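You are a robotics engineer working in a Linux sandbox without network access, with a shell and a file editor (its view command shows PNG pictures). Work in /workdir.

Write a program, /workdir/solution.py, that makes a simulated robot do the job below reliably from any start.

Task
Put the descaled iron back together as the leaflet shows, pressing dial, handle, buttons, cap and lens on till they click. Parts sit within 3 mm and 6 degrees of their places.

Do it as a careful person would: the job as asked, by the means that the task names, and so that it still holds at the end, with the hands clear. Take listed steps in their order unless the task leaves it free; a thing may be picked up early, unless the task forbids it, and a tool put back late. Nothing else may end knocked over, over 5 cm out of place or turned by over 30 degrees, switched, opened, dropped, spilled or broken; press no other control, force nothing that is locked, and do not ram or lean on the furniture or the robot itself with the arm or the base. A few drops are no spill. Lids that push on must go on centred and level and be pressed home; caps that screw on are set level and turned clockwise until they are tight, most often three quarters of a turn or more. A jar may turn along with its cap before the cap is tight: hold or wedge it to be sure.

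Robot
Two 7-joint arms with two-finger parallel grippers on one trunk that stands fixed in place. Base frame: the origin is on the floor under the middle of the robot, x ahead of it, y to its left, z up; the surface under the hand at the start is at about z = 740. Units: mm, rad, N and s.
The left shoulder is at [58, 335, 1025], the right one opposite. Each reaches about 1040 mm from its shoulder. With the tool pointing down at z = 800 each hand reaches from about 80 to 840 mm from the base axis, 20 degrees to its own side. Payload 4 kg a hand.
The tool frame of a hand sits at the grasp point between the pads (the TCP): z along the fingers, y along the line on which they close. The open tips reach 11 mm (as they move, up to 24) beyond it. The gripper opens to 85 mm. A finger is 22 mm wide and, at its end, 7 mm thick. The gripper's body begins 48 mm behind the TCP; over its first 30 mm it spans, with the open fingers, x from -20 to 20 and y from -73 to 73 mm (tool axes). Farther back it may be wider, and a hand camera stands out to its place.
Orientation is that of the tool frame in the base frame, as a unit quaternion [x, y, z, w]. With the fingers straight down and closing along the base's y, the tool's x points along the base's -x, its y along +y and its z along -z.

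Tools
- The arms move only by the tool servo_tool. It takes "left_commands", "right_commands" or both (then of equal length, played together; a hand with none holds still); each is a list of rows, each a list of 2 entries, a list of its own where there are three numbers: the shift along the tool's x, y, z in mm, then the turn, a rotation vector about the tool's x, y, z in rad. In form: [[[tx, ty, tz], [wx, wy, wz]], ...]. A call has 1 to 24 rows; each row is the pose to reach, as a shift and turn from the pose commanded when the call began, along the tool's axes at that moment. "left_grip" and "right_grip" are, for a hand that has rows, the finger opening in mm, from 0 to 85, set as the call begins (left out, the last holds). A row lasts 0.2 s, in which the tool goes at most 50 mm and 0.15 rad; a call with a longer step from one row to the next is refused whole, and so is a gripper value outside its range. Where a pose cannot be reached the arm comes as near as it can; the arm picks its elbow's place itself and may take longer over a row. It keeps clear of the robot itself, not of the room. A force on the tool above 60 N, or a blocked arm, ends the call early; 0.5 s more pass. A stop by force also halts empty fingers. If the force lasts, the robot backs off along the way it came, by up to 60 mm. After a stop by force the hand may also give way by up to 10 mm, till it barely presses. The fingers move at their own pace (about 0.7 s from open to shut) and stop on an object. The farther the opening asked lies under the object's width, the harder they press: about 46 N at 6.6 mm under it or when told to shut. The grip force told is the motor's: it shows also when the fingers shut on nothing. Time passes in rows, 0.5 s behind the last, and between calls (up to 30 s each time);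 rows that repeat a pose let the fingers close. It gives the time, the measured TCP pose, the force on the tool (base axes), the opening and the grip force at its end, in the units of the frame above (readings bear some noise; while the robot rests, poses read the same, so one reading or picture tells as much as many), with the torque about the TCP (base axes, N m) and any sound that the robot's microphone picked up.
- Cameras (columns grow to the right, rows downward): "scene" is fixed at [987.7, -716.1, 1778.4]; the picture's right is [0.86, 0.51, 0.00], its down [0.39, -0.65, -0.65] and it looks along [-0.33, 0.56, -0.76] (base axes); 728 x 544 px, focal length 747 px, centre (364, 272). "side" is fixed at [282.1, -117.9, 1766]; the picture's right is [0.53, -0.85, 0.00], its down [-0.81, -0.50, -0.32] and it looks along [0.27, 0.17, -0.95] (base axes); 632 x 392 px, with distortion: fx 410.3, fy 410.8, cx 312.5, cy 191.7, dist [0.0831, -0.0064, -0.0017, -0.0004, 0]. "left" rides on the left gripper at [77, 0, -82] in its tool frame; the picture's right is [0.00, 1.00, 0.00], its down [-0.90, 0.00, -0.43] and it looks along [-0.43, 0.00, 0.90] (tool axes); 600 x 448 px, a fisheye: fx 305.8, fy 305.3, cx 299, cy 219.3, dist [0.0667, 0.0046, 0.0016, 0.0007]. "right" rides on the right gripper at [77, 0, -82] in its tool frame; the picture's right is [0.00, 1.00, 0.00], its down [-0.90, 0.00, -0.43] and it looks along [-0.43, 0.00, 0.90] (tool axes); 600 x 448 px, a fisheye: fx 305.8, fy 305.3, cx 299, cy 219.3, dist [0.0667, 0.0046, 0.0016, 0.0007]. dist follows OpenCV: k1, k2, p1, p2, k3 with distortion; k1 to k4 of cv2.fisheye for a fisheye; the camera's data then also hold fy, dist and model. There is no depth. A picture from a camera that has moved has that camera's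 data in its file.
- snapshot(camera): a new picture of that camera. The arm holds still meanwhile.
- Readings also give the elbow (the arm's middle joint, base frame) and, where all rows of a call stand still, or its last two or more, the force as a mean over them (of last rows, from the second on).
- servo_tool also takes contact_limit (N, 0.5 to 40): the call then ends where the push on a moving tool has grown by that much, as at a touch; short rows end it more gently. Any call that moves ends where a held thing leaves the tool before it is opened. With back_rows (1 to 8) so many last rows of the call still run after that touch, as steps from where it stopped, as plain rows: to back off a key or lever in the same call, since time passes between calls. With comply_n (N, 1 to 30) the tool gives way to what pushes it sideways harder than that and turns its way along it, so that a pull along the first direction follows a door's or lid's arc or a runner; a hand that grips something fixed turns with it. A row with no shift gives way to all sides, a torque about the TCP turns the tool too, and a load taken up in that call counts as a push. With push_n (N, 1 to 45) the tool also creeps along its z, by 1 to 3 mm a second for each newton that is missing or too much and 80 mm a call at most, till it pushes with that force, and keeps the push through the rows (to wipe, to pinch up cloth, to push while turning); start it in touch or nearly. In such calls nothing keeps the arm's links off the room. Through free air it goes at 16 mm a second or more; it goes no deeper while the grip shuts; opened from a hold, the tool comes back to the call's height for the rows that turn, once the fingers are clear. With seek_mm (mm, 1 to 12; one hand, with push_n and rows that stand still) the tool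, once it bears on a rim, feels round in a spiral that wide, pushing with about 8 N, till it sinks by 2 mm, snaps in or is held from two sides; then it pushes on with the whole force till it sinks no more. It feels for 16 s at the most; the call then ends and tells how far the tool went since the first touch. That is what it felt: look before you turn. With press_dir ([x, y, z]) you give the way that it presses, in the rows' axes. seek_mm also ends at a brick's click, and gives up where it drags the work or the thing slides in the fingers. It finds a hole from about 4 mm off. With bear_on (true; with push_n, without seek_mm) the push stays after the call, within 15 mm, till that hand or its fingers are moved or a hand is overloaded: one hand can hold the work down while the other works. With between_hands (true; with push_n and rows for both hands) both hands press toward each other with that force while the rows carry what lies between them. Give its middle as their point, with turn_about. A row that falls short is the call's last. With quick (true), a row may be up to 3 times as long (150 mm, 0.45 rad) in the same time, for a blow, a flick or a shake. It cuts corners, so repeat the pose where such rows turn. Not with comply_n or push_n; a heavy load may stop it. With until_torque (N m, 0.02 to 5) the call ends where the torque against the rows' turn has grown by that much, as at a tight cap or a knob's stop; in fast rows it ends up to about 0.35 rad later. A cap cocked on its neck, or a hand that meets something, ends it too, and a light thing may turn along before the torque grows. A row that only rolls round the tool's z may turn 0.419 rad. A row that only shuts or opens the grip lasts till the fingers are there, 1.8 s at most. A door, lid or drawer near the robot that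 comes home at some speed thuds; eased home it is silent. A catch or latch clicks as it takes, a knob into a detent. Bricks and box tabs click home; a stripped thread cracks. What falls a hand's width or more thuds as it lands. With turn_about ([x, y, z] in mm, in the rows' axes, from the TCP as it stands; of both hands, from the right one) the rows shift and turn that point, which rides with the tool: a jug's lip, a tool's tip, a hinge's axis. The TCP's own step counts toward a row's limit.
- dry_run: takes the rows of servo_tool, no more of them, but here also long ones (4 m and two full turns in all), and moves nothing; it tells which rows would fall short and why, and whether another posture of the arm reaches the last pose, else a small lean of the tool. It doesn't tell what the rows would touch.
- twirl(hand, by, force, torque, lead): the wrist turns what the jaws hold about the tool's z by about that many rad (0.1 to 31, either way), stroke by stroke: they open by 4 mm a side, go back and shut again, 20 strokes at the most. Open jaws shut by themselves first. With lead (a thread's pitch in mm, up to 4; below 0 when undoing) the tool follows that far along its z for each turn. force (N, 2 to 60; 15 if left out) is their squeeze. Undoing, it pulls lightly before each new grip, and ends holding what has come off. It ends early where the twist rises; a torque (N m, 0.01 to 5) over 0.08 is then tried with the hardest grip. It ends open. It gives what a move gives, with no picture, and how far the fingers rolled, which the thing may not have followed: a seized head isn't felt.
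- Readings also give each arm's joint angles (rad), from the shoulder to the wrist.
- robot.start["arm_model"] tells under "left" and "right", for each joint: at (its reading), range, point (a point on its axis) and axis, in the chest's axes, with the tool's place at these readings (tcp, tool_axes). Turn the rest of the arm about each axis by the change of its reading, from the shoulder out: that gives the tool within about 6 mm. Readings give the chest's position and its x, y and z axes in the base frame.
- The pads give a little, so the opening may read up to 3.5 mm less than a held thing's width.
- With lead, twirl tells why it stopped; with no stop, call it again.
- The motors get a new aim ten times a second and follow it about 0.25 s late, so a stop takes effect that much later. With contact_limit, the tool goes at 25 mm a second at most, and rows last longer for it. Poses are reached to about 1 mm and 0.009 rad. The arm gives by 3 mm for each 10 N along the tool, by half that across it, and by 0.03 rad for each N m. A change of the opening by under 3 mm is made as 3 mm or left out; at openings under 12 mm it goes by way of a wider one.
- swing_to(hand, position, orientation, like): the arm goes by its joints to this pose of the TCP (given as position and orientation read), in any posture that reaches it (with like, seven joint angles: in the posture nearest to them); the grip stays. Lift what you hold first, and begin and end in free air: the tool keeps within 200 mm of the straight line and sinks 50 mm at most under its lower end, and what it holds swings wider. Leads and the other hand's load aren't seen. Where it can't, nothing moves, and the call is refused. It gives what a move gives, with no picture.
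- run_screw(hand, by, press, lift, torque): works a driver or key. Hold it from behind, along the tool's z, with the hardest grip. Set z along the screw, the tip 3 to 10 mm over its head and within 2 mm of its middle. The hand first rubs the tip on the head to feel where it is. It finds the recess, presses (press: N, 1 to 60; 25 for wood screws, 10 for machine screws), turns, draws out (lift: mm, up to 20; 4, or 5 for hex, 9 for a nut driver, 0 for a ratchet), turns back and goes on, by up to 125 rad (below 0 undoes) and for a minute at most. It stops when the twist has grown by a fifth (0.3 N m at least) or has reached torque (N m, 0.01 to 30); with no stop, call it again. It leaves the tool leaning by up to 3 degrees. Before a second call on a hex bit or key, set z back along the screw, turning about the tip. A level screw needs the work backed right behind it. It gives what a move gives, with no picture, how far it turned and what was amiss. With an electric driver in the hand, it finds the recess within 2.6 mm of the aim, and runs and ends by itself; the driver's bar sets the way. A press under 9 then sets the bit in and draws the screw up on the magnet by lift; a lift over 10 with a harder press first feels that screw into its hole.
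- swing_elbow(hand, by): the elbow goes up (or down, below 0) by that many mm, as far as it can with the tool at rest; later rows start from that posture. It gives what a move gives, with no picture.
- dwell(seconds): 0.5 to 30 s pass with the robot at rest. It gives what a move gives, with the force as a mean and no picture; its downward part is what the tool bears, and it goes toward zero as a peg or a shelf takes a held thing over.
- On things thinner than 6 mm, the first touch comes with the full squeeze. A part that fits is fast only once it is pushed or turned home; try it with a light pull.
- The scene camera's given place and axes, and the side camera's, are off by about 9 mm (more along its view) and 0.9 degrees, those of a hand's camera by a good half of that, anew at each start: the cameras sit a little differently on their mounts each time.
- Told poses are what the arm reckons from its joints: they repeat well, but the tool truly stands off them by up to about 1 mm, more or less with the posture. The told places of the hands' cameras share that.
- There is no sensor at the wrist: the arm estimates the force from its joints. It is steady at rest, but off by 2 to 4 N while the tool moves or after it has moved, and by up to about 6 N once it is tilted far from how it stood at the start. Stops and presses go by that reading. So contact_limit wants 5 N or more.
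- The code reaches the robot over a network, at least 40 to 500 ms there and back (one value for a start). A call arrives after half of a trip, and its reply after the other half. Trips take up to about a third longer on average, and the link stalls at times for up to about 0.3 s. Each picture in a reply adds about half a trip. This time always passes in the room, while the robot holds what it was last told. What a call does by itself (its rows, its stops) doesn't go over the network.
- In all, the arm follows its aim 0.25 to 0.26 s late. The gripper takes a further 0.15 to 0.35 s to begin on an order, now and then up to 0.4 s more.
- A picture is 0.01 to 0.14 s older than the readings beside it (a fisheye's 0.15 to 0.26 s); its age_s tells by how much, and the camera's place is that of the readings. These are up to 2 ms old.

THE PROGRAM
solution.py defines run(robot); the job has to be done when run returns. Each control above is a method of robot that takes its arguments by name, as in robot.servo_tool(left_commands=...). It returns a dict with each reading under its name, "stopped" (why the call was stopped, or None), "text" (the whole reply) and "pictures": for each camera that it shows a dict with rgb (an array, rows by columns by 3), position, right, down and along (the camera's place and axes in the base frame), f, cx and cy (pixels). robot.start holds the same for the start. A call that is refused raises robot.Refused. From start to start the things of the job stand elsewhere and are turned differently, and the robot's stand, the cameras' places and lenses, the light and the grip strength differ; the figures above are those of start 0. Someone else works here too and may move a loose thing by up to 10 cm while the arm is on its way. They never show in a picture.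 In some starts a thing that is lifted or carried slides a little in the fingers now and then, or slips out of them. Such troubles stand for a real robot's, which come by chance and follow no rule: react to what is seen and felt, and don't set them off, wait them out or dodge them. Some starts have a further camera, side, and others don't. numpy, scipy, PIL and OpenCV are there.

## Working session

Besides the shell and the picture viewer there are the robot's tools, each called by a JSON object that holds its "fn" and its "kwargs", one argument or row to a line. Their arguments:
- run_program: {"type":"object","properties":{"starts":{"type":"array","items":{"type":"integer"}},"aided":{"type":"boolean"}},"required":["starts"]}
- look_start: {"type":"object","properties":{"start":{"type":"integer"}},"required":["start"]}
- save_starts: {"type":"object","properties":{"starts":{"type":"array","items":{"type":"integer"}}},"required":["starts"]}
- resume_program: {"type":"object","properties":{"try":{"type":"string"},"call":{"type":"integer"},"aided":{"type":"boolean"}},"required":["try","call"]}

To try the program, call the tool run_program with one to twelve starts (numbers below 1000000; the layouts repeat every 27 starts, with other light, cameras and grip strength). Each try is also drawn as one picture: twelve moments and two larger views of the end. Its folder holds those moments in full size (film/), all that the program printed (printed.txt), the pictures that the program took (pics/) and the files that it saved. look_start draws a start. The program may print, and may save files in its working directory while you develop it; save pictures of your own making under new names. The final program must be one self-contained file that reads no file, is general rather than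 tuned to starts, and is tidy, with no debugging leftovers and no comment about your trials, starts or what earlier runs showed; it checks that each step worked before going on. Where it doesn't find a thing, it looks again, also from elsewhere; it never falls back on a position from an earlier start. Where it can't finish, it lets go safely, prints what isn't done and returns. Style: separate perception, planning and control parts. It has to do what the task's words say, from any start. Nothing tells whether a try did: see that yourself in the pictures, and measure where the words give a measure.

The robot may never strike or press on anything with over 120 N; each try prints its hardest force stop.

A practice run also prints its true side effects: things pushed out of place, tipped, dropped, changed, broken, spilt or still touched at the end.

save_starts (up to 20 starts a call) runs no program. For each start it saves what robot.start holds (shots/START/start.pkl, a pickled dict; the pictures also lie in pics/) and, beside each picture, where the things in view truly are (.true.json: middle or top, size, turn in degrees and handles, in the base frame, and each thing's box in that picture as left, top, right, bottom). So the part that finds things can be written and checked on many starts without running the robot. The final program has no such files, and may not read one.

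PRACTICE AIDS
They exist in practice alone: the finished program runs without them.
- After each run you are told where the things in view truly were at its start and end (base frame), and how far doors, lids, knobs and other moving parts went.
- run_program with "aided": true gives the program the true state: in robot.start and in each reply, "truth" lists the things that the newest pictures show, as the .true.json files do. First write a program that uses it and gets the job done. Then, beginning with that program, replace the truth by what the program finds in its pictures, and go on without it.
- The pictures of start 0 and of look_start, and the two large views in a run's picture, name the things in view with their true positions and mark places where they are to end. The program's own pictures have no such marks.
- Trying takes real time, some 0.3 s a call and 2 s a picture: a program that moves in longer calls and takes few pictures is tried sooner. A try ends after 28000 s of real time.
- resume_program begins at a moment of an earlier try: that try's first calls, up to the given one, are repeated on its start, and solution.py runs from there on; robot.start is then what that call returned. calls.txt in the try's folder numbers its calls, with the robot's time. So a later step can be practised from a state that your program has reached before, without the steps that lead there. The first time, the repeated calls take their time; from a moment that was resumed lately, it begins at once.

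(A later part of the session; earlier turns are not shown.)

```bash
cd /workdir; ls; wc -l src/*.py; cat build.sh; cat src/10_geometry.py src/20_parts.py
```

```text
build.sh
dev
log.txt
pics
runs
shots
solution.py
src
start0
v
  209 src/10_geometry.py
  145 src/20_parts.py
  212 src/30_perception.py
  125 src/32_search.py
  119 src/34_bench.py
   91 src/40_reach.py
  120 src/45_grasps.py
  157 src/50_control.py
  276 src/60_job.py
 1454 total
#!/bin/sh
# usage: build.sh [dev tail files]
cd /workdir; cat src/*.py "$@" > solution.py
"""Reassembles the cordless steam iron in the order of its leaflet.

Parts: geometry, shapes, perception, planning, control, the job. Units: mm, rad, N.
A pose is a 4x4 matrix; a part's frame has its origin under its foot and x toward the iron's nose.
"""
from collections import namedtuple
from contextlib import suppress
from functools import cached_property, lru_cache
from itertools import product

import cv2
import numpy as np
from scipy.spatial.transform import Rotation

# ======================================================================================
# Geometry
# ======================================================================================

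HANDS = ("left", "right")
UP = np.array([0.0, 0.0, 1.0])


def rot_z(angle):
    c, s = np.cos(angle), np.sin(angle)
    return np.array([[c, -s, 0], [s, c, 0], [0, 0, 1.0]])


def rot_y(angle):
    c, s = np.cos(angle), np.sin(angle)
    return np.array([[c, 0, s], [0, 1.0, 0], [-s, 0, c]])


def frame(position=(0, 0, 0), rotation=np.eye(3)):
    pose = np.eye(4)
    pose[:3, :3], pose[:3, 3] = rotation, position
    return pose


def level(x, y, z, yaw=0.0):
    return frame((x, y, z), rot_z(yaw))


def twist(vector):
    """The pose with the given shift (first three) and rotation vector (last three)."""
    return frame(vector[:3], cv2.Rodrigues(np.array(vector[3:6], float))[0])


def untwist(pose):
    return np.r_[pose[:3, 3], Rotation.from_matrix(pose[:3, :3]).as_rotvec()]


def inverse(pose):
    return frame(-pose[:3, :3].T @ pose[:3, 3], pose[:3, :3].T)


def apply(pose, points):
    return np.asarray(points, float) @ pose[:3, :3].T + pose[:3, 3]


def shifted(pose, x=0.0, y=0.0, z=0.0):
    return frame(pose[:3, 3] + (x, y, z), pose[:3, :3])


def yaw_of(pose):
    return np.arctan2(pose[1, 0], pose[0, 0])


def lean_of(pose):
    return np.arccos(np.clip(pose[2, 2], -1, 1))


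def wrap(angle):
    return (angle + np.pi) % (2 * np.pi) - np.pi


def unit(vectors):
    return vectors / np.maximum(np.linalg.norm(vectors, axis=-1, keepdims=True), 1e-12)


def pointing_down(yaw, tilt=0.0):
    """Tool axes with the fingers down; at yaw 0 the camera is on the -x side and tilt swings the tips to +x."""
    return rot_z(yaw) @ rot_y(-tilt) @ np.diag([-1.0, 1.0, -1.0])


def circle(diameter, x=0.0, y=0.0, sides=24):
    angles = np.arange(sides) * 2 * np.pi / sides
    return np.c_[x + diameter / 2 * np.cos(angles), y + diameter / 2 * np.sin(angles)]


def rounded(corners, radius):
    """The outline with its sharp corners rounded."""
    corners, outline = np.asarray(corners, float), []
    for before, corner, after in zip(np.roll(corners, 1, 0), corners, np.roll(corners, -1, 0)):
        back, ahead = unit(before - corner), unit(after - corner)
        turn = np.pi - np.arccos(np.clip(back @ ahead, -1, 1))
        if turn < 0.6 or radius <= 0:
            outline.append(corner)
            continue
        reach = radius * np.tan(turn / 2)
        centre = corner + unit(back + ahead) * np.hypot(reach, radius)
        start = np.r_[corner + back * reach - centre, 0]
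        outline += [centre + (rot_z(turn * k / 5) @ start)[:2] for k in range(6)]
    return np.array(outline)


def mirrored(half, radius=0.0):
    """An outline from its half at y > 0, given from the nose to the back."""
    other = [(x, -y) for x, y in half[::-1] if y > 0]
    return rounded(list(half) + other, radius)


def slab(back, front, width, radius=0.0):
    return mirrored([(front, width / 2), (back, width / 2)], radius)


def bow(back, nose, width, power, radius, cut=None):
    """The iron's pointed outline, cut off square at x = cut."""
    stations = np.linspace(nose, back if cut is None else cut, 14 if cut is None else 8)
    return mirrored([(x, width / 2 * (1 - ((x - back) / (nose - back)) ** power)) for x in stations], radius)


class Solid:
    """A convex body between two outlines with matching corners."""

    def __init__(self, low, bottom, top, high=None, drawn=True):
        self.low = np.c_[low, np.full(len(low), float(bottom))]
        self.high = np.c_[low if high is None else high, np.full(len(low), float(top))]
        self.drawn = drawn
        low_next, high_next = np.roll(self.low, -1, 0), np.roll(self.high, -1, 0)
        self.sides = unit(np.cross(high_next - self.low, self.high - low_next))
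        self.normals = np.vstack([self.sides, UP, -UP])
        self.corners = np.vstack([self.low, self.high])
        self.offsets = (self.corners @ self.normals.T).max(0)
        self.centre = self.corners.mean(0)
        self.radius = np.linalg.norm(self.corners - self.centre, axis=1).max()

    def distance(self, points):
        """A lower bound of the distance to the body, negative inside it."""
        return (points @ self.normals.T - self.offsets).max(-1)

    def hides(self, points, eye, margin=0.0):
        """Which of the points the body hides from the eye."""
        rays = unit(points - eye)
        near = np.linalg.norm(np.cross(rays, self.centre - eye), axis=1) < self.radius + 2 * margin
        at_point = points[near] @ self.normals.T - self.offsets - margin
        at_eye = eye @ self.normals.T - self.offsets - margin
        crossing = at_point / (at_point - at_eye + 1e-12)
        enter = np.where(at_point > 0, np.where(at_eye < 0, crossing, 2.0), 0.0).max(1)
        leave = np.where((at_point <= 0) & (at_eye > 0), crossing, 1.0).min(1)
        near[near] = enter < leave
        return near

    def edges(self):
        """Start, end and the normals of the two adjoining faces, for every edge."""
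        up = np.tile(UP, (len(self.low), 1))
        return [(self.high, np.roll(self.high, -1, 0), up, self.sides),
                (self.low, np.roll(self.low, -1, 0), -up, self.sides),
                (self.low, self.high, np.roll(self.sides, 1, 0), self.sides)]


def rim(outline, height):
    """The edges of a hole in a level face."""
    start = np.c_[outline, np.full(len(outline), float(height))]
    end = np.roll(start, -1, 0)
    return start, end, np.tile(UP, (len(start), 1)), unit(np.cross(UP, end - start))


class Shape:
    """Solids and holes, with sample points along the edges. The true edges stray from these by the roughness."""

    def __init__(self, solids, rims=(), spacing=2.0, roughness=0.0):
        self.solids, self.roughness = solids, roughness
        groups = [(k, *edge) for k, solid in enumerate(solids) if solid.drawn for edge in solid.edges()]
        groups += [(-1, *edge) for edge in rims]
        rows = []
        for owner, start, end, first, second in groups:
            for a, b, n1, n2 in zip(start, end, first, second):
                count = max(1, round(np.linalg.norm(b - a) / spacing))
                along = (np.arange(count)[:, None] + 0.5) / count
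                rows.append(np.c_[a + along * (b - a), np.tile(np.r_[unit(b - a), n1, n2, owner], (count, 1))])
        rows = np.vstack(rows)
        beside = rows[:, :3] + 0.3 * (rows[:, 9:12] - rows[:, 6:9] * (abs(rows[:, 8:9]) > 0.99))
        for k, solid in enumerate(solids):
            keep = (solid.distance(beside) > 0) | (rows[:, 12] == k) | (rows[:, 12] < 0)
            rows, beside = rows[keep], beside[keep]
        self.points, self.tangents, self.first, self.second = (rows[:, i:i + 3] for i in (0, 3, 6, 9))
        self.owner = rows[:, 12].astype(int)
        self.crease = (self.first * self.second).sum(1) < 0.8
        self.corners = np.vstack([solid.corners for solid in solids])
        self.height = self.corners[:, 2].max()
        self.reach = np.linalg.norm(self.corners[:, :2], axis=1).max()

    def seen_from(self, eye):
        """Indices of the edge samples in sight of the eye (given in the shape's frame)."""
        facing_first = ((eye - self.points) * self.first).sum(1) > 0
        facing_second = ((eye - self.points) * self.second).sum(1) > 0
        outline = facing_first != facing_second
        index = np.flatnonzero(np.where(self.owner < 0, facing_first, outline | (facing_first & self.crease)))
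        lifted = self.points[index] + 0.3 * unit(eye - self.points[index]) + 0.05 * UP
        for k, solid in enumerate(self.solids):
            keep = ~solid.hides(lifted, eye) | (self.owner[index] == k)
            index, lifted = index[keep], lifted[keep]
        return index

    def hides(self, points, eye, margin=0.0):
        return np.any([solid.hides(points, eye, margin) for solid in self.solids], axis=0)

    def distance(self, points):
        return np.min([solid.distance(points) for solid in self.solids], axis=0)


# ======================================================================================
# The parts and the gripper
# ======================================================================================

TABLE = 740.0
QUARTER = np.pi / 2
ONE_WAY, TWO_WAYS, ANY_WAY = 1, 2, 24

# A thing's colour against the table's (brightness, red over green, green over blue, as logarithms), how far
# that varies, and the height at which its outline shows best.
Look = namedtuple("Look", "tint spread height")

# A way to hold a part: where along its x, the yaw of the tool, the width between the pads, the finger tips'
# heights over its foot, and how far off the pads' middle it may sit.
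Grip = namedtuple("Grip", "x yaw width tips slides", defaults=[(0,)])

# A spot at which the finger tips press a part home: where along its x, how high it is, its radius, and the opening.
Push = namedtuple("Push", "x top radius width", defaults=[0])

# turns: its equivalent yaws. rims: the heights over its seat at which it meets a guide, first the one on which it
# lands when off centre. early: how far above its seat the fingers may let go.
Kind = namedtuple("Kind", "name shape look turns grips pushes rims early clicks", defaults=[ONE_WAY, (), (), (), 0, False])


def post(diameter, bottom, top, x=0.0, y=0.0):
    return Solid(circle(diameter, x, y, 24 if diameter < 12 else 48), bottom, top)


def soleplate_shape():
    solids = [Solid(bow(-113.3, 115.2, 112.5, 2.75, 5.1), 0, 4.1), Solid(bow(-109.3, 109.8, 102.3, 2.75, 5.1), 4.1, 16)]
    pins = [post(6.1, 16, 43, x, y) for x, y in ((-91.8, 16), (-91.8, -16), (6.3, 0))]
    return Shape(solids + pins, [rim(circle(16.7, 48.2), 16), rim(slab(-58.7, -21.4, 27.2), 16)])


def skirt_shape():
    holes = [circle(7, -90, 16), circle(7, -90, -16), circle(7, 8.1), circle(17, 50.1), slab(-57.2, -18.8, 28.6)]
    body = Solid(bow(-110.9, 113.1, 110.2, 2.75, 5.7), 0, 16, bow(-108.1, 111.7, 104.3, 2.75, 5.7))
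    return Shape([body], [rim(hole, 16) for hole in holes])


def tank_shape():
    solids = [Solid(bow(-160.9, 58.6, 96.8, 2.75, 4.5, -50), 0, 14), Solid(bow(-160.9, 52.4, 90.6, 2.75, 3.6, -47.5), 14, 24.2),
              Solid(mirrored([(21.3, 15), (-0.1, 24.1), (-50.1, 24.1)], 5.5), 24.2, 54), post(13.2, 24.2, 32, 36.4)]
    holes = [circle(13.5, -23.9, 12.5), circle(13.5, -23.9, -12.5), circle(8.8, 6.2)]
    return Shape(solids, [rim(hole, 54) for hole in holes] + [rim(circle(8.6, 36.4), 32)])


def heel_shape():
    return Shape([Solid(slab(-19, 19, 96, 7), 0, 14.5), Solid(slab(-17.5, 17.5, 95.5, 5), 14.5, 34, slab(-16.3, 16.3, 47.8, 1)),
                  Solid(slab(-16, 16, 43.8, 1), 34, 54), Solid(slab(-7.4, 7.4, 20, 0.5), 54, 65)])


def handle_shape():
    outlines = [mirrored([(-47.7, 14), (-56.7, 22.8), (-85.8, 22.8)], 7), slab(-54.7, 16.1, 28.1),
                mirrored([(86.2, 15), (65.4, 24), (18.1, 24), (10.1, 14)], 7)]
    solids = [Solid(outline, bottom, top) for outline in outlines for bottom, top in ((0, 13.8), (13.8, 24.1))]
    holes = [circle(9.2, 41, 12.5), circle(9.2, 41, -12.5), circle(17.2, 71.1)]
    return Shape(solids + [post(6.1, 24.1, 29.5, -69)], [rim(hole, 24.1) for hole in holes])


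def thermostat_shape():
    blocks = [Solid(slab(-18.1, 18.1, 26.1, 3), 0, 13.1), Solid(slab(-16, 16, 20, 2.2), 13.1, 20)]
    return Shape(blocks + [post(12.1, 20, 27), post(6, 27, 37)])


def rack_shape():
    """The rack, with its origin under the rod."""
    blocks = [Solid(slab(x - 15, x + 15, 30, 3), 6, top) for x, top in ((-151, 22), (-101, 22), (-51, 22), (0, 40))]
    return Shape([Solid(slab(-171, 19, 40, 3), 0, 6)] + blocks)


def leaflet_shape():
    """The leaning sheet on its stand; its origin lies under a strip along the lower edge."""
    return Shape([Solid(slab(-15, 15, 420), 0, 0.5, drawn=False), Solid(slab(-15, -13, 420), 0, 262, slab(142, 144, 420)),
                  Solid(slab(-12, 190, 418), 0, 240, slab(132, 190, 418), drawn=False)], spacing=8)


@lru_cache(None)
def gripper_at(width):
    """The palm and the fingers at this opening, in the tool frame."""
    tip, half = tip_reach(width), width / 2

    def band(x, inner, outer, side):
        return slab(-x, x, outer - inner) + (0, side * (inner + outer) / 2)

    solids = [Solid(slab(-38, 38, 84), -130, -74)]
    for side in (1, -1):
        solids += [Solid(band(11, half, half + 6.5, side), tip - 38, tip),
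                   Solid(band(7.5, half + 6, half + 14, side), tip - 40, tip - 5, band(7.5, half + 6, half + 12.5, side)),
                   Solid(band(20, 5, 68, side), -90, tip - 37, band(20, half + 1, half + 26, side))]
    return Shape(solids, spacing=3.0)


def tip_reach(width):
    """How far the finger tips reach beyond the TCP at this opening."""
    return np.sqrt(57.5 ** 2 - (width / 2 - 5.7) ** 2) - 34.2


def grey(brightness, spread, height):
    return Look((brightness, -0.18, -0.29), (spread, 0.07, 0.08), height)


BUILT_UP = Look((0, -0.3, -0.31), (0.5, 0.45, 0.1), 26)
CAMERA_AND_WRIST = Shape([Solid(slab(38, 112, 50), -135, -70), post(96, -310, -130)], spacing=12)
LEAFLET = Kind("leaflet", leaflet_shape(), grey(0.35, 0.3, 0))
RACK = Kind("rack", rack_shape(), Look((-0.65, 0.05, -0.05), (0.35, 0.12, 0.14), 15))
SOLEPLATE = Kind("soleplate", soleplate_shape(), grey(0.2, 0.17, 12))
THERMOSTAT = Kind("thermostat", thermostat_shape(), Look((-0.05, 0.03, 0.45), (0.35, 0.15, 0.25), 19), TWO_WAYS,
                  [Grip(0, 0, 26, (8, 5.5)), Grip(0, QUARTER, 36, (8, 5.5))], [Push(0, 38, 3)], (8,), early=2)
SEAL = Kind("seal", Shape([post(15.8, 0, 30.4)], [rim(circle(5.9), 31.8)]), Look((-0.3, 0.65, -0.05), (0.3, 0.25, 0.15), 24),
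            ANY_WAY, [Grip(0, 0, 16, (14,))], [Push(0, 32, 8)], (8,))
SKIRT = Kind("skirt", skirt_shape(), grey(-0.3, 0.22, 12), ONE_WAY, [Grip(-83.2, yaw, 52, (7,)) for yaw in (QUARTER, -QUARTER)],
             [Push(-5, 16, 11, 60)], (28, 23.7, 12), early=12)
TANK = Kind("tank", tank_shape(), Look((-0.15, -1.0, -0.35), (0.35, 0.35, 0.12), 24), ONE_WAY,
            [Grip(-14, yaw, 48, (32,)) for yaw in (0, np.pi)] + [Grip(-14.4, yaw, 71.4, (37,)) for yaw in (QUARTER, -QUARTER)],
            [Push(-8, 54, 11)], (12, 7.7))
HEEL = Kind("heel rest", heel_shape(), grey(0.3, 0.3, 28), TWO_WAYS, [Grip(0, 0, 44, (38,)), Grip(0, QUARTER, 32, (38,))],
            [Push(0, 65, 8)], (12,))
DIAL = Kind("dial", Shape([post(52.5, 0, 14.6)], roughness=0.8), Look((0.2, -0.16, 0.25), (0.25, 0.07, 0.2), 12), ANY_WAY,
            [Grip(0, 0, 53, (2,))], [Push(0, 15, 11)], (10,), clicks=True)
PUMP = Kind("pump", Shape([post(12.6, 1, 29.7), post(7.4, 29.7, 61)]), grey(0.3, 0.3, 25), ANY_WAY,
            [Grip(0, 0, 8, (38,))], [Push(0, 62, 4)], (30,))
HANDLE = Kind("handle", handle_shape(), grey(-0.2, 0.22, 20), ONE_WAY, [Grip(-4, yaw, 28, (4,)) for yaw in (0, np.pi)],
              [Push(x, 24, 11) for x in (-54, -42, -60, -25)], (32, 11), clicks=True)
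BUTTON = Kind("button", Shape([post(17.6, 0, 13.9)]), Look((-0.1, -0.55, -0.72), (0.35, 0.2, 0.22), 11), ANY_WAY,
              [Grip(0, 0, 18, (2,), (0, 3, -3))], [Push(0, 15, 9)], (8,), clicks=True)
ROD = Kind("rod", Shape([post(7.1, 0, 48), post(15.7, 48, 98.2)]), Look((-0.1, -0.6, 0.16), (0.4, 0.2, 0.17), 85),
           ANY_WAY, [Grip(0, 0, 16, (84,))], [Push(0, 100, 8)], (56, 80, 32, 10), early=8)
LENS = Kind("lens", Shape([post(15.7, 0, 12.8)]), Look((0, 0.2, 0.55), (0.3, 0.2, 0.35), 9), ANY_WAY,
            [Grip(0, 0, 16, (2,))], [Push(0, 14, 8)], (5,), clicks=True)
CAP = Kind("cap", Shape([post(20.8, 0, 15.5)], roughness=0.8), grey(0.35, 0.2, 13), ANY_WAY,
           [Grip(0, 0, 21, (2,), (0, 4, -4, 7.5, -7.5))], [Push(0, 16, 10)], (8,), clicks=True)

# The leaflet's steps: the part, the part that locates it, and its seat in that one's frame.
STEPS = [(THERMOSTAT, SOLEPLATE, (-40, 0, 8)), (SEAL, SOLEPLATE, (48.2, 0, 8)), (SKIRT, SOLEPLATE, (-1.85, 0, 16)),
         (TANK, SOLEPLATE, (42, 0, 32)), (HEEL, SOLEPLATE, (-91.8, 0, 32)), (DIAL, THERMOSTAT, (0, 0, 27)),
         (PUMP, TANK, (-23.9, 12.5, 24)), (PUMP, TANK, (-23.9, -12.5, 24)), (HANDLE, SOLEPLATE, (-22.9, 0, 86)),
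         (BUTTON, HANDLE, (41, 12.5, 24)), (BUTTON, HANDLE, (41, -12.5, 24)), (ROD, HANDLE, (71.1, 0, -56)),
         (LENS, HANDLE, (-69, 0, 24)), (CAP, TANK, (36.4, 0, 24.2))]

# Where pumps and rod stand in the rack, and how high the rim of the rod's hole lies over its foot.
RACKED = [(PUMP, (-101, 0, 6)), (PUMP, (-51, 0, 6)), (ROD, (0, 0, 6))]
RACK_RIMS = (34,)
```

```bash
cd /workdir; cat src/30_perception.py src/32_search.py
```

```text
# ======================================================================================
# Perception: fitting shapes to the edges in the hand cameras' pictures
# ======================================================================================

NOMINAL_MOUNT = frame((77, 0, -82), rot_y(np.radians(-25.5)) @ rot_z(QUARTER))
TO_TINT = np.float32([[1 / 3, 1, 0], [1 / 3, -1, 1], [1 / 3, 0, -1]])

# How far a pose may be off (x, y, z in mm, then the three turns in rad); zero holds that axis.
MOUNT_PLAY = (5, 5, 5, 0.012, 0.012, 0.012)
ARM_PLAY = (0.5, 0.5, 0.5, 0.001, 0.001, 0.001)
ON_TABLE = (6, 6, 0, 0, 0, 0.1)
FIXED = (0,) * 6


class Body:
    """Something rigid, posed in its parent's frame or, without a parent, in the base frame."""

    def __init__(self, kind, pose, parent=None):
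        self.kind = kind
        self.put(pose, parent)

    def put(self, pose, parent=None):
        self.pose, self.seat, self.parent = pose, pose, parent

    def world(self, view=None):
        return self.pose if self.parent is None else self.parent.world(view) @ self.pose

    def chain(self):
        return [self] + (self.parent.chain() if self.parent else [])


class Tool(Body):
    """A hand's tool frame, which stands wherever it stood for the given view."""

    def world(self, view=None):
        return view.pose


class Eye(Body):
    """A hand's camera; its pose on the tool is calibrated from the pictures."""

    def __init__(self):
        super().__init__(None, NOMINAL_MOUNT, Tool(None, None))
        self.table_tint = None


class View:
    """A fisheye picture and the tool pose from which it was taken."""

    kind = None

    def __init__(self, eye, picture, width):
        axes = np.column_stack([picture["right"], picture["down"], picture["along"]])
        self.pose = frame(picture["position"], Rotation.from_matrix(axes).as_matrix()) @ inverse(NOMINAL_MOUNT)
        self.eye, self.gripper = eye, gripper_at(round(min(width, 85)))
        self.focal = np.array([picture["f"], picture["fy"]])
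        self.centre = np.array([picture["cx"], picture["cy"]])
        self.bend = np.r_[np.array(picture["dist"])[3::-1], 1]
        self.rgb = np.asarray(picture["rgb"], np.float32) / 255
        self.lab = cv2.GaussianBlur(cv2.cvtColor(self.rgb, cv2.COLOR_RGB2Lab), (0, 0), 0.6)

    @cached_property
    def tint(self):
        return np.log(cv2.GaussianBlur(self.rgb, (0, 0), 1) + 0.02) @ TO_TINT

    def pose_of(self, body):
        """The body's pose in the camera's frame."""
        return inverse(self.eye.world(self)) @ body.world(self)

    def project(self, points):
        radius = np.maximum(np.hypot(points[..., 0], points[..., 1]), 1e-9)
        angle = np.arctan2(radius, points[..., 2])
        return points[..., :2] * (angle * np.polyval(self.bend, angle ** 2) / radius)[..., None] * self.focal + self.centre

    def rays(self, pixels):
        """The directions, in the camera's frame, in which these pixels look."""
        bent, angles = (pixels - self.centre) / self.focal, np.linspace(0, 1.5, 300)
        angle = np.interp(np.linalg.norm(bent, axis=-1, keepdims=True), angles * np.polyval(self.bend, angles ** 2), angles)
        return np.concatenate([unit(bent) * np.sin(angle), np.cos(angle)], axis=-1)

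    def contains(self, pixels, margin=3):
        return ((pixels > margin) & (pixels < np.array(self.lab.shape[1::-1]) - 1 - margin)).all(-1)

    def unhidden(self, points, others):
        """Which points (in the camera's frame) are in the picture, and behind neither the gripper nor the others."""
        seen = self.contains(self.project(points))
        seen[seen] = ~self.gripper.hides(apply(self.eye.pose, points[seen]), self.eye.pose[:3, 3], 1.0)
        lifted = points - 0.8 * unit(points)
        for other in others:
            if seen.any():
                into = inverse(self.pose_of(other))
                seen[seen] = ~other.kind.shape.hides(apply(into, lifted[seen]), into[:3, 3])
        return seen

    def unexplained(self, known):
        """A picture that is 1 where neither the gripper nor a known thing shows."""
        rows, columns = self.lab.shape[:2]
        pixels = np.mgrid[1.5:columns:4, 1.5:rows:4].T
        free = self.unhidden(2000 * self.rays(pixels).reshape(-1, 3), known).reshape(pixels.shape[:2])
        return cv2.resize(cv2.erode(free.astype(np.float32), np.ones((3, 3))), (columns, rows))


def sample(picture, pixels, interpolation=cv2.INTER_LINEAR):
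    return cv2.remap(picture, pixels.astype(np.float32), None, interpolation, borderMode=cv2.BORDER_REPLICATE)


class Outline:
    """The edge samples of one body that one view should show, and where the picture has them."""

    def __init__(self, view, body, others):
        self.view, self.body = view, body
        shape, pose = body.kind.shape, view.pose_of(body)
        index = shape.seen_from(inverse(pose)[:3, 3])
        index = index[view.unhidden(apply(pose, shape.points[index]), [other for other in others if other is not body])]
        self.points = shape.points[index]
        self.pixels = view.project(apply(pose, self.points))
        self.along = unit(view.project(apply(pose, self.points + 0.1 * shape.tangents[index])) - self.pixels)
        self.across = self.along[:, ::-1] * (-1, 1)
        self.offsets = self.weights = np.zeros(len(index))
        self.stray = shape.roughness * view.focal[0] / np.linalg.norm(pose[:3, 3])

    def contrast(self, radius):
        """The colour step across each sample, at every half pixel up to the radius."""
        steps = np.arange(-radius - 1, radius + 1.01, 0.5)
        line = self.pixels[:, None] + steps[:, None] * self.across[:, None]
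        profile = np.mean([sample(self.view.lab, line + k * self.along[:, None], cv2.INTER_CUBIC) for k in (-1.5, 0, 1.5)], 0)
        return steps[1:-1], np.linalg.norm(profile[:, 2:] - profile[:, :-2], axis=2)

    def snap(self, radius):
        """Lets each sample find a strong edge near it."""
        radius += round(2 * self.stray) / 2
        steps, contrast = self.contrast(radius)
        before, middle, after = contrast[:, :-2], contrast[:, 1:-1], contrast[:, 2:]
        score = np.where((middle >= before) & (middle > after), middle * np.exp(-(steps[1:-1] / radius) ** 2), 0)
        best = np.arange(len(score)), score.argmax(1)
        bend = np.minimum(before[best] - 2 * middle[best] + after[best], -1e-6)
        self.offsets = np.clip(steps[1:-1][best[1]] + 0.25 * (before[best] - after[best]) / bend, -radius, radius)
        self.weights = np.clip((middle[best] - 1.5) / 5, 0, 1) * (score[best] > 0)

    def slide(self, radius):
        """Lets the outline as a whole find its edges, from farther off."""
        steps, contrast = self.contrast(radius)
        shifts = np.mgrid[-radius:radius + 1, -radius:radius + 1].reshape(2, -1).T
        shifts = shifts[np.hypot(*shifts.T) <= radius]
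        columns = np.rint(2 * (self.across @ shifts.T - steps[0])).astype(int)
        strength = cv2.blur(np.minimum(contrast, 8), (5, 1))
        self.offsets = self.across @ shifts[np.take_along_axis(strength, columns, 1).sum(0).argmax()]
        self.weights = np.ones(len(self.points))

    def moved(self):
        """How far each sample has moved across its edge since the outline was laid out."""
        pixels = self.view.project(apply(self.view.pose_of(self.body), self.points))
        return ((pixels - self.pixels) * self.across).sum(1)

    def slopes(self, node, play):
        """How the samples move across their edges with each axis of the node's pose, in units of its play."""
        pose, columns = node.pose, []
        for step in np.diag(play):
            node.pose = pose @ twist(1e-3 * step)
            columns.append(1e3 * self.moved())
        node.pose = pose
        return np.column_stack(columns)


def outlines(views, bodies, others):
    laid_out = [Outline(view, body, others) for view in views for body in bodies]
    return [outline for outline in laid_out if len(outline.points) >= 8]


def play_of(body, play):
    return np.array(play) * (1, 1, 1, 1, 1, body.kind.turns != ANY_WAY)


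def fit(views, play, others=(), radii=(4, 2.5, 1.5)):
    """Moves the bodies and cameras in play, {node: how far it may be off}, till their edges lie on those pictured."""
    nodes = list(play)
    bodies = [node for node in nodes if node.kind]
    starts = [node.pose for node in nodes]
    state = np.zeros(6 * len(nodes))
    for radius in radii:
        found = outlines(views, bodies, {*others, *bodies})
        if not found:
            return
        slopes = []
        for outline in found:
            outline.slide(radius) if radius > 5 else outline.snap(radius)
            acting = outline.body.chain() + [outline.view, outline.view.eye]
            slopes.append(np.hstack([outline.slopes(node, play[node]) if node in acting else np.zeros((len(outline.points), 6))
                                     for node in nodes]))
        slopes, step = np.vstack(slopes), np.zeros(len(state))
        offsets = np.concatenate([outline.offsets for outline in found])
        weights = np.concatenate([outline.weights * 8 / np.sqrt(len(outline.points)) for outline in found])
        stray = np.concatenate([np.full(len(outline.points), outline.stray) for outline in found])
        for attempt in range(8):
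            scale = 2 * stray + radius / min(attempt + 1, 5)
            robust = weights / (1 + stray ** 2) / (1 + ((offsets - slopes @ step) / scale) ** 2)
            weighted = slopes.T * robust
            step = np.linalg.solve(weighted @ slopes + np.eye(len(state)), weighted @ offsets - state)
        state += step
        for node, start, change in zip(nodes, starts, state.reshape(-1, 6)):
            node.pose = start @ twist(change * play[node])


def edge_support(views, bodies, others=()):
    """The share of the bodies' edges that the pictures bear out."""
    hits = []
    for outline in outlines(views, bodies, {*others, *bodies}):
        outline.snap(1.5)
        hits += list(outline.weights * (abs(outline.offsets) < 1 + outline.stray))
    return float(np.mean(hits)) if hits else 0.0


# ======================================================================================
# Perception: finding things by their colour and outline
# ======================================================================================

CELL = 2.0
WORK_AREA = np.array([[320.0, -580.0], [940.0, 580.0]])
TABLE_SPREAD = (0.2, 0.04, 0.05)
LEAST_MATCH, LEAST_SUPPORT, LEAST_SCORE = 0.12, 0.28, 0.65


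def level_grid(area, z, cell=CELL):
    """Points on a level plane, indexed by x and then y."""
    x, y = np.mgrid[area[0, 0]:area[1, 0]:cell, area[0, 1]:area[1, 1]:cell]
    return np.stack([x, y, np.full(x.shape, z)], axis=-1)


def around(pose, distance):
    return pose[:2, 3] + np.array([[-distance], [distance]])


def measure_table_tint(views):
    """The table's colour as this camera shows it: the middle one of all that it sees there."""
    tints = []
    for view in views:
        points = apply(inverse(view.eye.world(view)), level_grid(WORK_AREA + [[100], [-90]], TABLE, 10).reshape(-1, 3))
        column, row = view.project(points[view.unhidden(points, ())]).astype(int).T
        tints.append(view.tint[row, column])
    return np.median(np.vstack(tints), axis=0)


def bell(offsets, spread):
    return np.exp(-0.5 * ((offsets / np.float32(spread)) ** 2).sum(-1))


@lru_cache(32)
def tableness(view):
    """How well each pixel matches the table around it, whose sheen and shade vary from place to place."""
    small = cv2.resize(view.tint, None, fx=0.25, fy=0.25, interpolation=cv2.INTER_AREA)
    local = view.eye.table_tint
    for spread in ((0.5, 0.12, 0.2), (0.25, 0.06, 0.08)):
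        weight = bell(small - local, spread)[..., None]
        blurred = cv2.GaussianBlur(np.dstack([small * weight, weight]), (0, 0), 7)
        local = (blurred[..., :3] + 0.01 * view.eye.table_tint) / (blurred[..., 3:] + 0.01)
    return bell(view.tint - cv2.resize(local, view.tint.shape[1::-1]), TABLE_SPREAD)


def likeness(view, look):
    """How much more each pixel looks like the thing than like the table."""
    saturated = np.minimum((view.eye.table_tint + np.float32(look.tint)) @ np.linalg.inv(TO_TINT), 0) @ TO_TINT
    thing = bell(view.tint - saturated, look.spread)
    return thing / (thing + 3 * tableness(view) + 0.15)


def mosaic(views, look, points, known):
    """The likeness at points of a level plane, averaged over the views that see them."""
    total, weights = np.zeros((2, *points.shape[:2]), np.float32)
    for view in views:
        local = apply(inverse(view.eye.world(view)), points)
        pixels = view.project(local)
        weight = sample(view.unexplained(known), pixels) * view.contains(pixels) * (300 / np.linalg.norm(local, axis=-1)) ** 3
        total += weight * sample(likeness(view, look), pixels)
        weights += weight
    return total / (weights + 0.02)


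def stencil(kind, yaw):
    """Weights that favour the thing's footprint and penalise a band around it."""
    half = int((kind.shape.reach + 16) / CELL)
    inside = np.zeros((2 * half + 1,) * 2, np.uint8)
    for solid in kind.shape.solids[:1 if kind is LEAFLET else None]:
        if solid.low[0, 2] <= kind.look.height:
            outline = (solid.low @ rot_z(yaw).T)[:, 1::-1] / CELL + half
            cv2.fillConvexPoly(inside, np.rint(outline).astype(np.int32), 1)
    apart = cv2.distanceTransform(1 - inside, cv2.DIST_L2, 3) * CELL
    band = (apart > 4) & (apart < 15)
    return (inside / inside.sum() - band / band.sum()).astype(np.float32)


def candidates(kind, look, views, area, floor, known):
    """Level poses at which colour and footprint match, from the five likeliest places, each with its match."""
    pad = int((kind.shape.reach + 16) / CELL)
    points = level_grid(area + [[-pad * CELL], [pad * CELL]], floor + look.height)
    picture = mosaic(views, look, points, known)
    steps = 1 if kind.turns == ANY_WAY else int(np.clip(kind.shape.reach / 4, 12, 30)) * 2 // kind.turns
    yaws = np.arange(steps) * 2 * np.pi / kind.turns / steps
    match = np.stack([cv2.filter2D(picture, -1, stencil(kind, yaw))[pad:-pad, pad:-pad].ravel() for yaw in yaws])
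    places = points[pad:-pad, pad:-pad, :2].reshape(-1, 2)
    for _ in range(5):
        near = np.linalg.norm(places - places[match.max(0).argmax()], axis=1) < 12 + kind.shape.reach / 3
        peaks = match[:, near].max(1)
        enough = np.maximum(max(0.7 * peaks.max(), LEAST_MATCH), 0.92 * np.maximum(np.roll(peaks, 1), np.roll(peaks, -1)))
        for k in np.argsort(-peaks):
            if peaks[k] > enough[k]:
                yield level(*places[near][match[k, near].argmax()], floor, yaws[k]), peaks[k]
        match[:, near] = -1


def best_views(body, views, known, count=3):
    """The nearest views that show most of the body."""
    corners = body.kind.shape.corners[::3]
    shares = [view.unhidden(apply(view.pose_of(body), corners), known).mean() for view in views]
    shown = [view for view, share in zip(views, shares) if share > 0.75 * max(shares)]
    return sorted(shown, key=lambda view: np.linalg.norm(view.pose_of(body)[:3, 3]))[:count]


def find(group, views, known, area=WORK_AREA, floor=TABLE):
    """Looks for the group's first body, which carries the others, and puts it there. Tells whether it was found."""
    body, best_pose, best_score = group[0], group[0].pose, 0.0
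    look = BUILT_UP if any(part.kind is SKIRT for part in group[1:]) else body.kind.look
    play = {part: FIXED for part in group} | {body: play_of(body, ON_TABLE)}
    for pose, match in candidates(body.kind, look, views, area, floor, known):
        if match + 0.85 < best_score:
            continue
        body.pose, supports, changes = pose, [], []
        for view in best_views(body, views, known):
            body.pose = pose
            fit([view], play, known, (14, 7, 3, 2))
            supports.append(edge_support([view], group, known))
            changes.append(untwist(inverse(pose) @ body.pose))
        if supports and np.mean(supports) > LEAST_SUPPORT and match + np.mean(supports) > best_score:
            best_pose, best_score = pose @ twist(np.median(changes, axis=0)), match + np.mean(supports)
    body.pose = best_pose
    return best_score > LEAST_SCORE
```

```bash
cd /workdir; cat src/34_bench.py src/40_reach.py
```

```text
# ======================================================================================
# Perception: what stands where
# ======================================================================================

LANDMARKS = (DIAL, SKIRT, SOLEPLATE, HANDLE)
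THE_REST = (LEAFLET, TANK, HEEL, RACK, SEAL, BUTTON, BUTTON, THERMOSTAT, LENS, CAP)

UNDER_THE_HAND = (3, 3, 0.8, 0.002, 0.002, 0.04)
IN_SEAT = (0.4, 0.4, 0.3, 0.002, 0.002, 0.008)
IN_HAND = (2, 0.6, 2, 0.004, 0.04, 0.008)
BEYOND_DOUBT = 0.6
MOVED = 8.0


class Bench:
    """The things on the table, kept up to date from the pictures."""

    def __init__(self, eyes):
        self.eyes, self.table = eyes, np.array([WORK_AREA.mean(0)])
        self.things = [Body(kind, None) for kind in LANDMARKS + THE_REST]
        self.things += [Body(kind, frame(place), self.first(RACK)) for kind, place in RACKED]

    def first(self, kind):
        return next(thing for thing in self.things if thing.kind is kind)

    def group(self, body):
        """The body and all that it carries."""
        return [body] + [thing for thing in self.things if body in thing.chain()[1:]]

    def placed(self, but=()):
        """The things whose place on the table is known."""
        return [thing for thing in self.things if thing not in but and thing.chain()[-1].pose is not None]

    def shown(self, view, but=()):
        """The things that the view may show: those on the table and that in its own hand."""
        return self.placed(but) + [thing for thing in self.things if thing.chain()[-1] is view.eye.parent and thing not in but]

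    def seek(self, body, views, known, area=WORK_AREA):
        """Finds a loose thing anew. The rack is told by the rod that stands in it."""
        group = self.group(body)
        if body.kind is RACK and self.first(ROD) in group:
            rod = Body(ROD, None)
            return find([rod], views, known, area, TABLE + 6) and find(group, views, known, around(rod.pose, 6))
        return find(group, views, known, area + [[0, 0], [100 * (body.kind is LEAFLET), 0]])

    def take_stock(self, views):
        """Calibrates the cameras and finds every loose thing. Those that it doesn't find are left without a pose."""
        for eye in self.eyes:
            eye.table_tint = measure_table_tint([view for view in views if view.eye is eye])
        loose = [thing for thing in self.things if thing.parent is None]
        for thing in loose:
            thing.pose = None
        for batch, radii in (([thing for thing in loose if thing.kind in LANDMARKS], (14, 14, 8, 4, 2.5)),
                             ([thing for thing in loose if thing.kind not in LANDMARKS], (4, 2.5))):
            for thing in batch:
                if not self.seek(thing, views, self.placed()):
                    thing.pose = None
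            self.adjust(views, {}, radii)
        self.adjust(views, {view: ARM_PLAY for view in views}, (2.5, 1.5, 1.5))
        footprints = [apply(thing.world(), thing.kind.shape.solids[0].low)[:, :2] for thing in self.placed()]
        self.table = cv2.convexHull(np.vstack(footprints + [self.table]).astype(np.float32)).reshape(-1, 2)

    def adjust(self, views, more_play, radii):
        """Fits the things on the table and, while the large ones lie apart, the cameras' mounts with them."""
        things = [thing for thing in self.placed() if thing.kind is not LEAFLET]
        play = {thing: FIXED if thing.parent else play_of(thing, ON_TABLE) for thing in things}
        play |= {eye: MOUNT_PLAY for eye in self.eyes if self.first(SKIRT).parent is None}
        if things:
            fit(views, play | more_play, self.placed(), radii)

    def free_spots(self, part, near):
        """Places between the things where the table has room for the part, the nearest first."""
        reach, spots = part.kind.shape.reach, level_grid(WORK_AREA, TABLE + 3, 30).reshape(-1, 3)
        room = np.min([thing.kind.shape.distance(apply(inverse(thing.world()), spots)) for thing in self.placed([part])], axis=0)
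        spots = [spot for spot in spots[room > reach + 25, :2] if cv2.pointPolygonTest(self.table, tuple(spot), True) > reach / 2]
        return sorted(spots, key=lambda spot: np.linalg.norm(spot - near))

    def refit(self, group, views):
        """Fits a thing, and what it carries, to close views; tells how well the last of them bears it out."""
        root = group[0]
        root.pose = level(*root.pose[:2, 3], TABLE, yaw_of(root.pose))
        play = {root: play_of(root, UNDER_THE_HAND) * (1, 1, len(views) > 1, 1, 1, 1)}
        for part in group[1:]:
            part.pose, play[part] = part.seat, play_of(part, IN_SEAT)
        fit(views, play, self.shown(views[-1]), (7, 3, 2, 1.5))
        return edge_support(views[-1:], group, self.shown(views[-1]))

    def track(self, body, views):
        """Follows a thing in close views. Tells whether it stands where it was thought to, None if it is lost."""
        group, before = self.group(body.chain()[-1]), body.world()
        support, poses = self.refit(group, views), [part.pose for part in group]
        if support < BEYOND_DOUBT:
            found = self.seek(group[0], views[-1:], self.shown(views[-1], group), around(poses[0], 130))
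            if found and self.refit(group, views[-1:]) > support + 0.15:
                return False
            for part, pose in zip(group, poses):
                part.pose = pose
        return np.linalg.norm((body.world() - before)[:2, 3]) < MOVED if support > LEAST_SUPPORT else None

    def take_in_hand(self, part, eye, in_tool):
        """Hangs the part on the tool, by a frame at its foot whose z runs along the camera's line of sight."""
        sight = in_tool[:3, 3] - eye.pose[:3, 3]
        hold = frame(in_tool[:3, 3], rot_y(np.arctan2(sight[0], sight[2])))
        part.put(inverse(hold) @ in_tool, Body(None, hold, eye.parent))

    def track_held(self, part, view):
        """Follows the part between the pads, where it may slide. A picture doesn't tell a round part's distance."""
        hold, before, results = part.parent, part.parent.pose, []
        is_round, is_short = part.kind.turns == ANY_WAY, part.kind.shape.height < 35
        play = np.array(IN_HAND) * (1, 1, not is_round, 1, not (is_round and is_short), 1)
        starts = list(product((0, 4, -4), (0,) if is_round else (0, 4, -4), (0, 0.07, -0.07) if play[4] else (0,)))
        for across, along, pitch, radii in [(0, 0, 0, ())] + [(*start, (10, 4)) for start in starts]:
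            hold.pose = before @ twist((across, 0, along, 0, pitch, 0))
            fit([view], {hold: play, part: FIXED}, self.placed(), (*radii, 2.5, 1.5, 1.5))
            stayed = np.linalg.norm(hold.pose[:3, 3] - before[:3, 3]) < 1.2
            results.append((edge_support([view], [part], self.placed()) + 0.12 * stayed + 0.02 * (not radii), hold.pose))
        hold.pose = max(results, key=lambda result: result[0])[1]


# ======================================================================================
# Planning: the arms' reach and paths
# ======================================================================================

SIDE = {"left": 1.0, "right": -1.0}
SHOULDER = {hand: np.array([58.0, 335.0 * SIDE[hand], 1025.0]) for hand in HANDS}
UPPER_ARM, FOREARM, WRIST_TO_TCP = 420.8, 314.3, 309.5
MAX_STRETCH = 724.0
TURNING_RADIUS = 520.0
CLEAR_OF_ALL = TABLE + 145


def wrist_offset(hand, tool):
    return tool[:3, 3] - WRIST_TO_TCP * tool[:3, 2] - SHOULDER[hand]


def joint_angles(hand, tool):
    """The joint angles with the elbow up, or None beyond the arm's reach. The right arm mirrors the left."""
    mirror = np.diag([1.0, SIDE[hand], 1.0])
    wrist, axes = mirror @ wrist_offset(hand, tool), mirror @ tool[:3, :3] @ mirror
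    stretch = np.linalg.norm(wrist)
    if not 260 < stretch <= MAX_STRETCH + 0.5:
        return None
    along = wrist / stretch
    raised = np.arccos((UPPER_ARM ** 2 + stretch ** 2 - FOREARM ** 2) / (2 * UPPER_ARM * stretch))
    upper = along * np.cos(raised) + unit(UP - along * along[2]) * np.sin(raised)
    angles, link = [], np.eye(3)
    for direction in (upper, (wrist - UPPER_ARM * upper) / FOREARM, axes[:, 2]):
        x, y, z = link.T @ direction
        angles += [np.arctan2(y, x), np.arccos(np.clip(z, -1, 1))]
        link = link @ rot_z(angles[-2]) @ rot_y(angles[-1])
    x, y, _ = link.T @ axes[:, 0]
    return np.array([-angles[0], *angles[1:], np.arctan2(-y, -x)])


def within_reach(hand, tool):
    """The pose, drawn level toward the shoulder as far as needed."""
    offset = wrist_offset(hand, tool)
    excess = np.hypot(*offset[:2]) - np.sqrt(MAX_STRETCH ** 2 - offset[2] ** 2)
    return shifted(tool, *(-max(excess, 0) * unit(offset[:2])))


def at_height(pose, z):
    return shifted(pose, z=z - pose[2, 3])


def between(start, end, count=None):
    """Poses along the straight line, close enough to be rows of a servo call."""
    step = untwist(inverse(start) @ end)
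    count = count or int(max(np.linalg.norm(step[:3]) / 45, np.linalg.norm(step[3:]) / 0.14)) + 1
    return [start @ twist(step * (k + 1) / count) for k in range(count)]


def heading(hand, tool, last_joint):
    """The tool's yaw, counted in such a way that it never jumps while the last joint keeps within its range."""
    offset = wrist_offset(hand, tool)
    about = np.arctan2(offset[1], offset[0]) + SIDE[hand] * (np.pi - last_joint)
    return about + wrap(np.arctan2(-tool[0, 1], tool[1, 1]) - about)


def flight(hand, start, last_joint, goal, cruise):
    """Waypoints up from the start, round the shoulder at the cruising height, and down onto the goal."""
    turn = heading(hand, goal, joint_angles(hand, goal)[6]) - heading(hand, start, last_joint)
    ends = [at_height(pose, max(pose[2, 3], cruise)) for pose in (start, goal)]
    offsets = [pose[:2, 3] - SHOULDER[hand][:2] for pose in ends]
    polar = np.array([[np.hypot(*offset), np.arctan2(offset[1], offset[0]), pose[2, 3]] for offset, pose in zip(offsets, ends)])
    if abs(turn) > 0.3 or abs(polar[1, 1] - polar[0, 1]) > 0.3:
        polar[:, 0] = np.minimum(polar[:, 0], TURNING_RADIUS)
    tilt = untwist(frame(rotation=(rot_z(turn) @ start[:3, :3]).T @ goal[:3, :3]))
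    count = int(max(np.hypot(turn, np.linalg.norm(tilt)) / 0.13, np.linalg.norm((polar[1] - polar[0]) * (1, 560, 1)) / 42)) + 1
    arc = []
    for share in np.linspace(0, 1, count + 1):
        radius, bearing, z = polar[0] + share * (polar[1] - polar[0])
        place = SHOULDER[hand] * (1, 1, 0) + (radius * np.cos(bearing), radius * np.sin(bearing), z)
        arc.append(frame(place, rot_z(share * turn) @ start[:3, :3]) @ twist(share * tilt))
    return [within_reach(hand, pose) for pose in between(start, ends[0]) + arc + [ends[1]] + between(ends[1], goal)]


def route(hand, start, last_joint, goal, load, obstacles):
    """The lowest flight on which the hand and its load (points in the tool frame) pass over the obstacles."""
    points = np.vstack([gripper_at(0).corners, gripper_at(85).corners, CAMERA_AND_WRIST.points, load])
    hang = -min((points @ pose[2, :3]).min() for pose in (start, goal))
    options = []
    for extra in (0, 50, 100, 150):
        waypoints = flight(hand, start, last_joint, goal, CLEAR_OF_ALL + hang + extra)
        swept = np.vstack([apply(pose, points) for pose in waypoints if pose[2, 3] > CLEAR_OF_ALL + hang - 1])
        gaps = [body.kind.shape.distance(apply(inverse(body.world()), swept)).min() for body in obstacles]
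        options.append((min(gaps + [20]), waypoints))
    return max(options, key=lambda option: option[0])[1]
```

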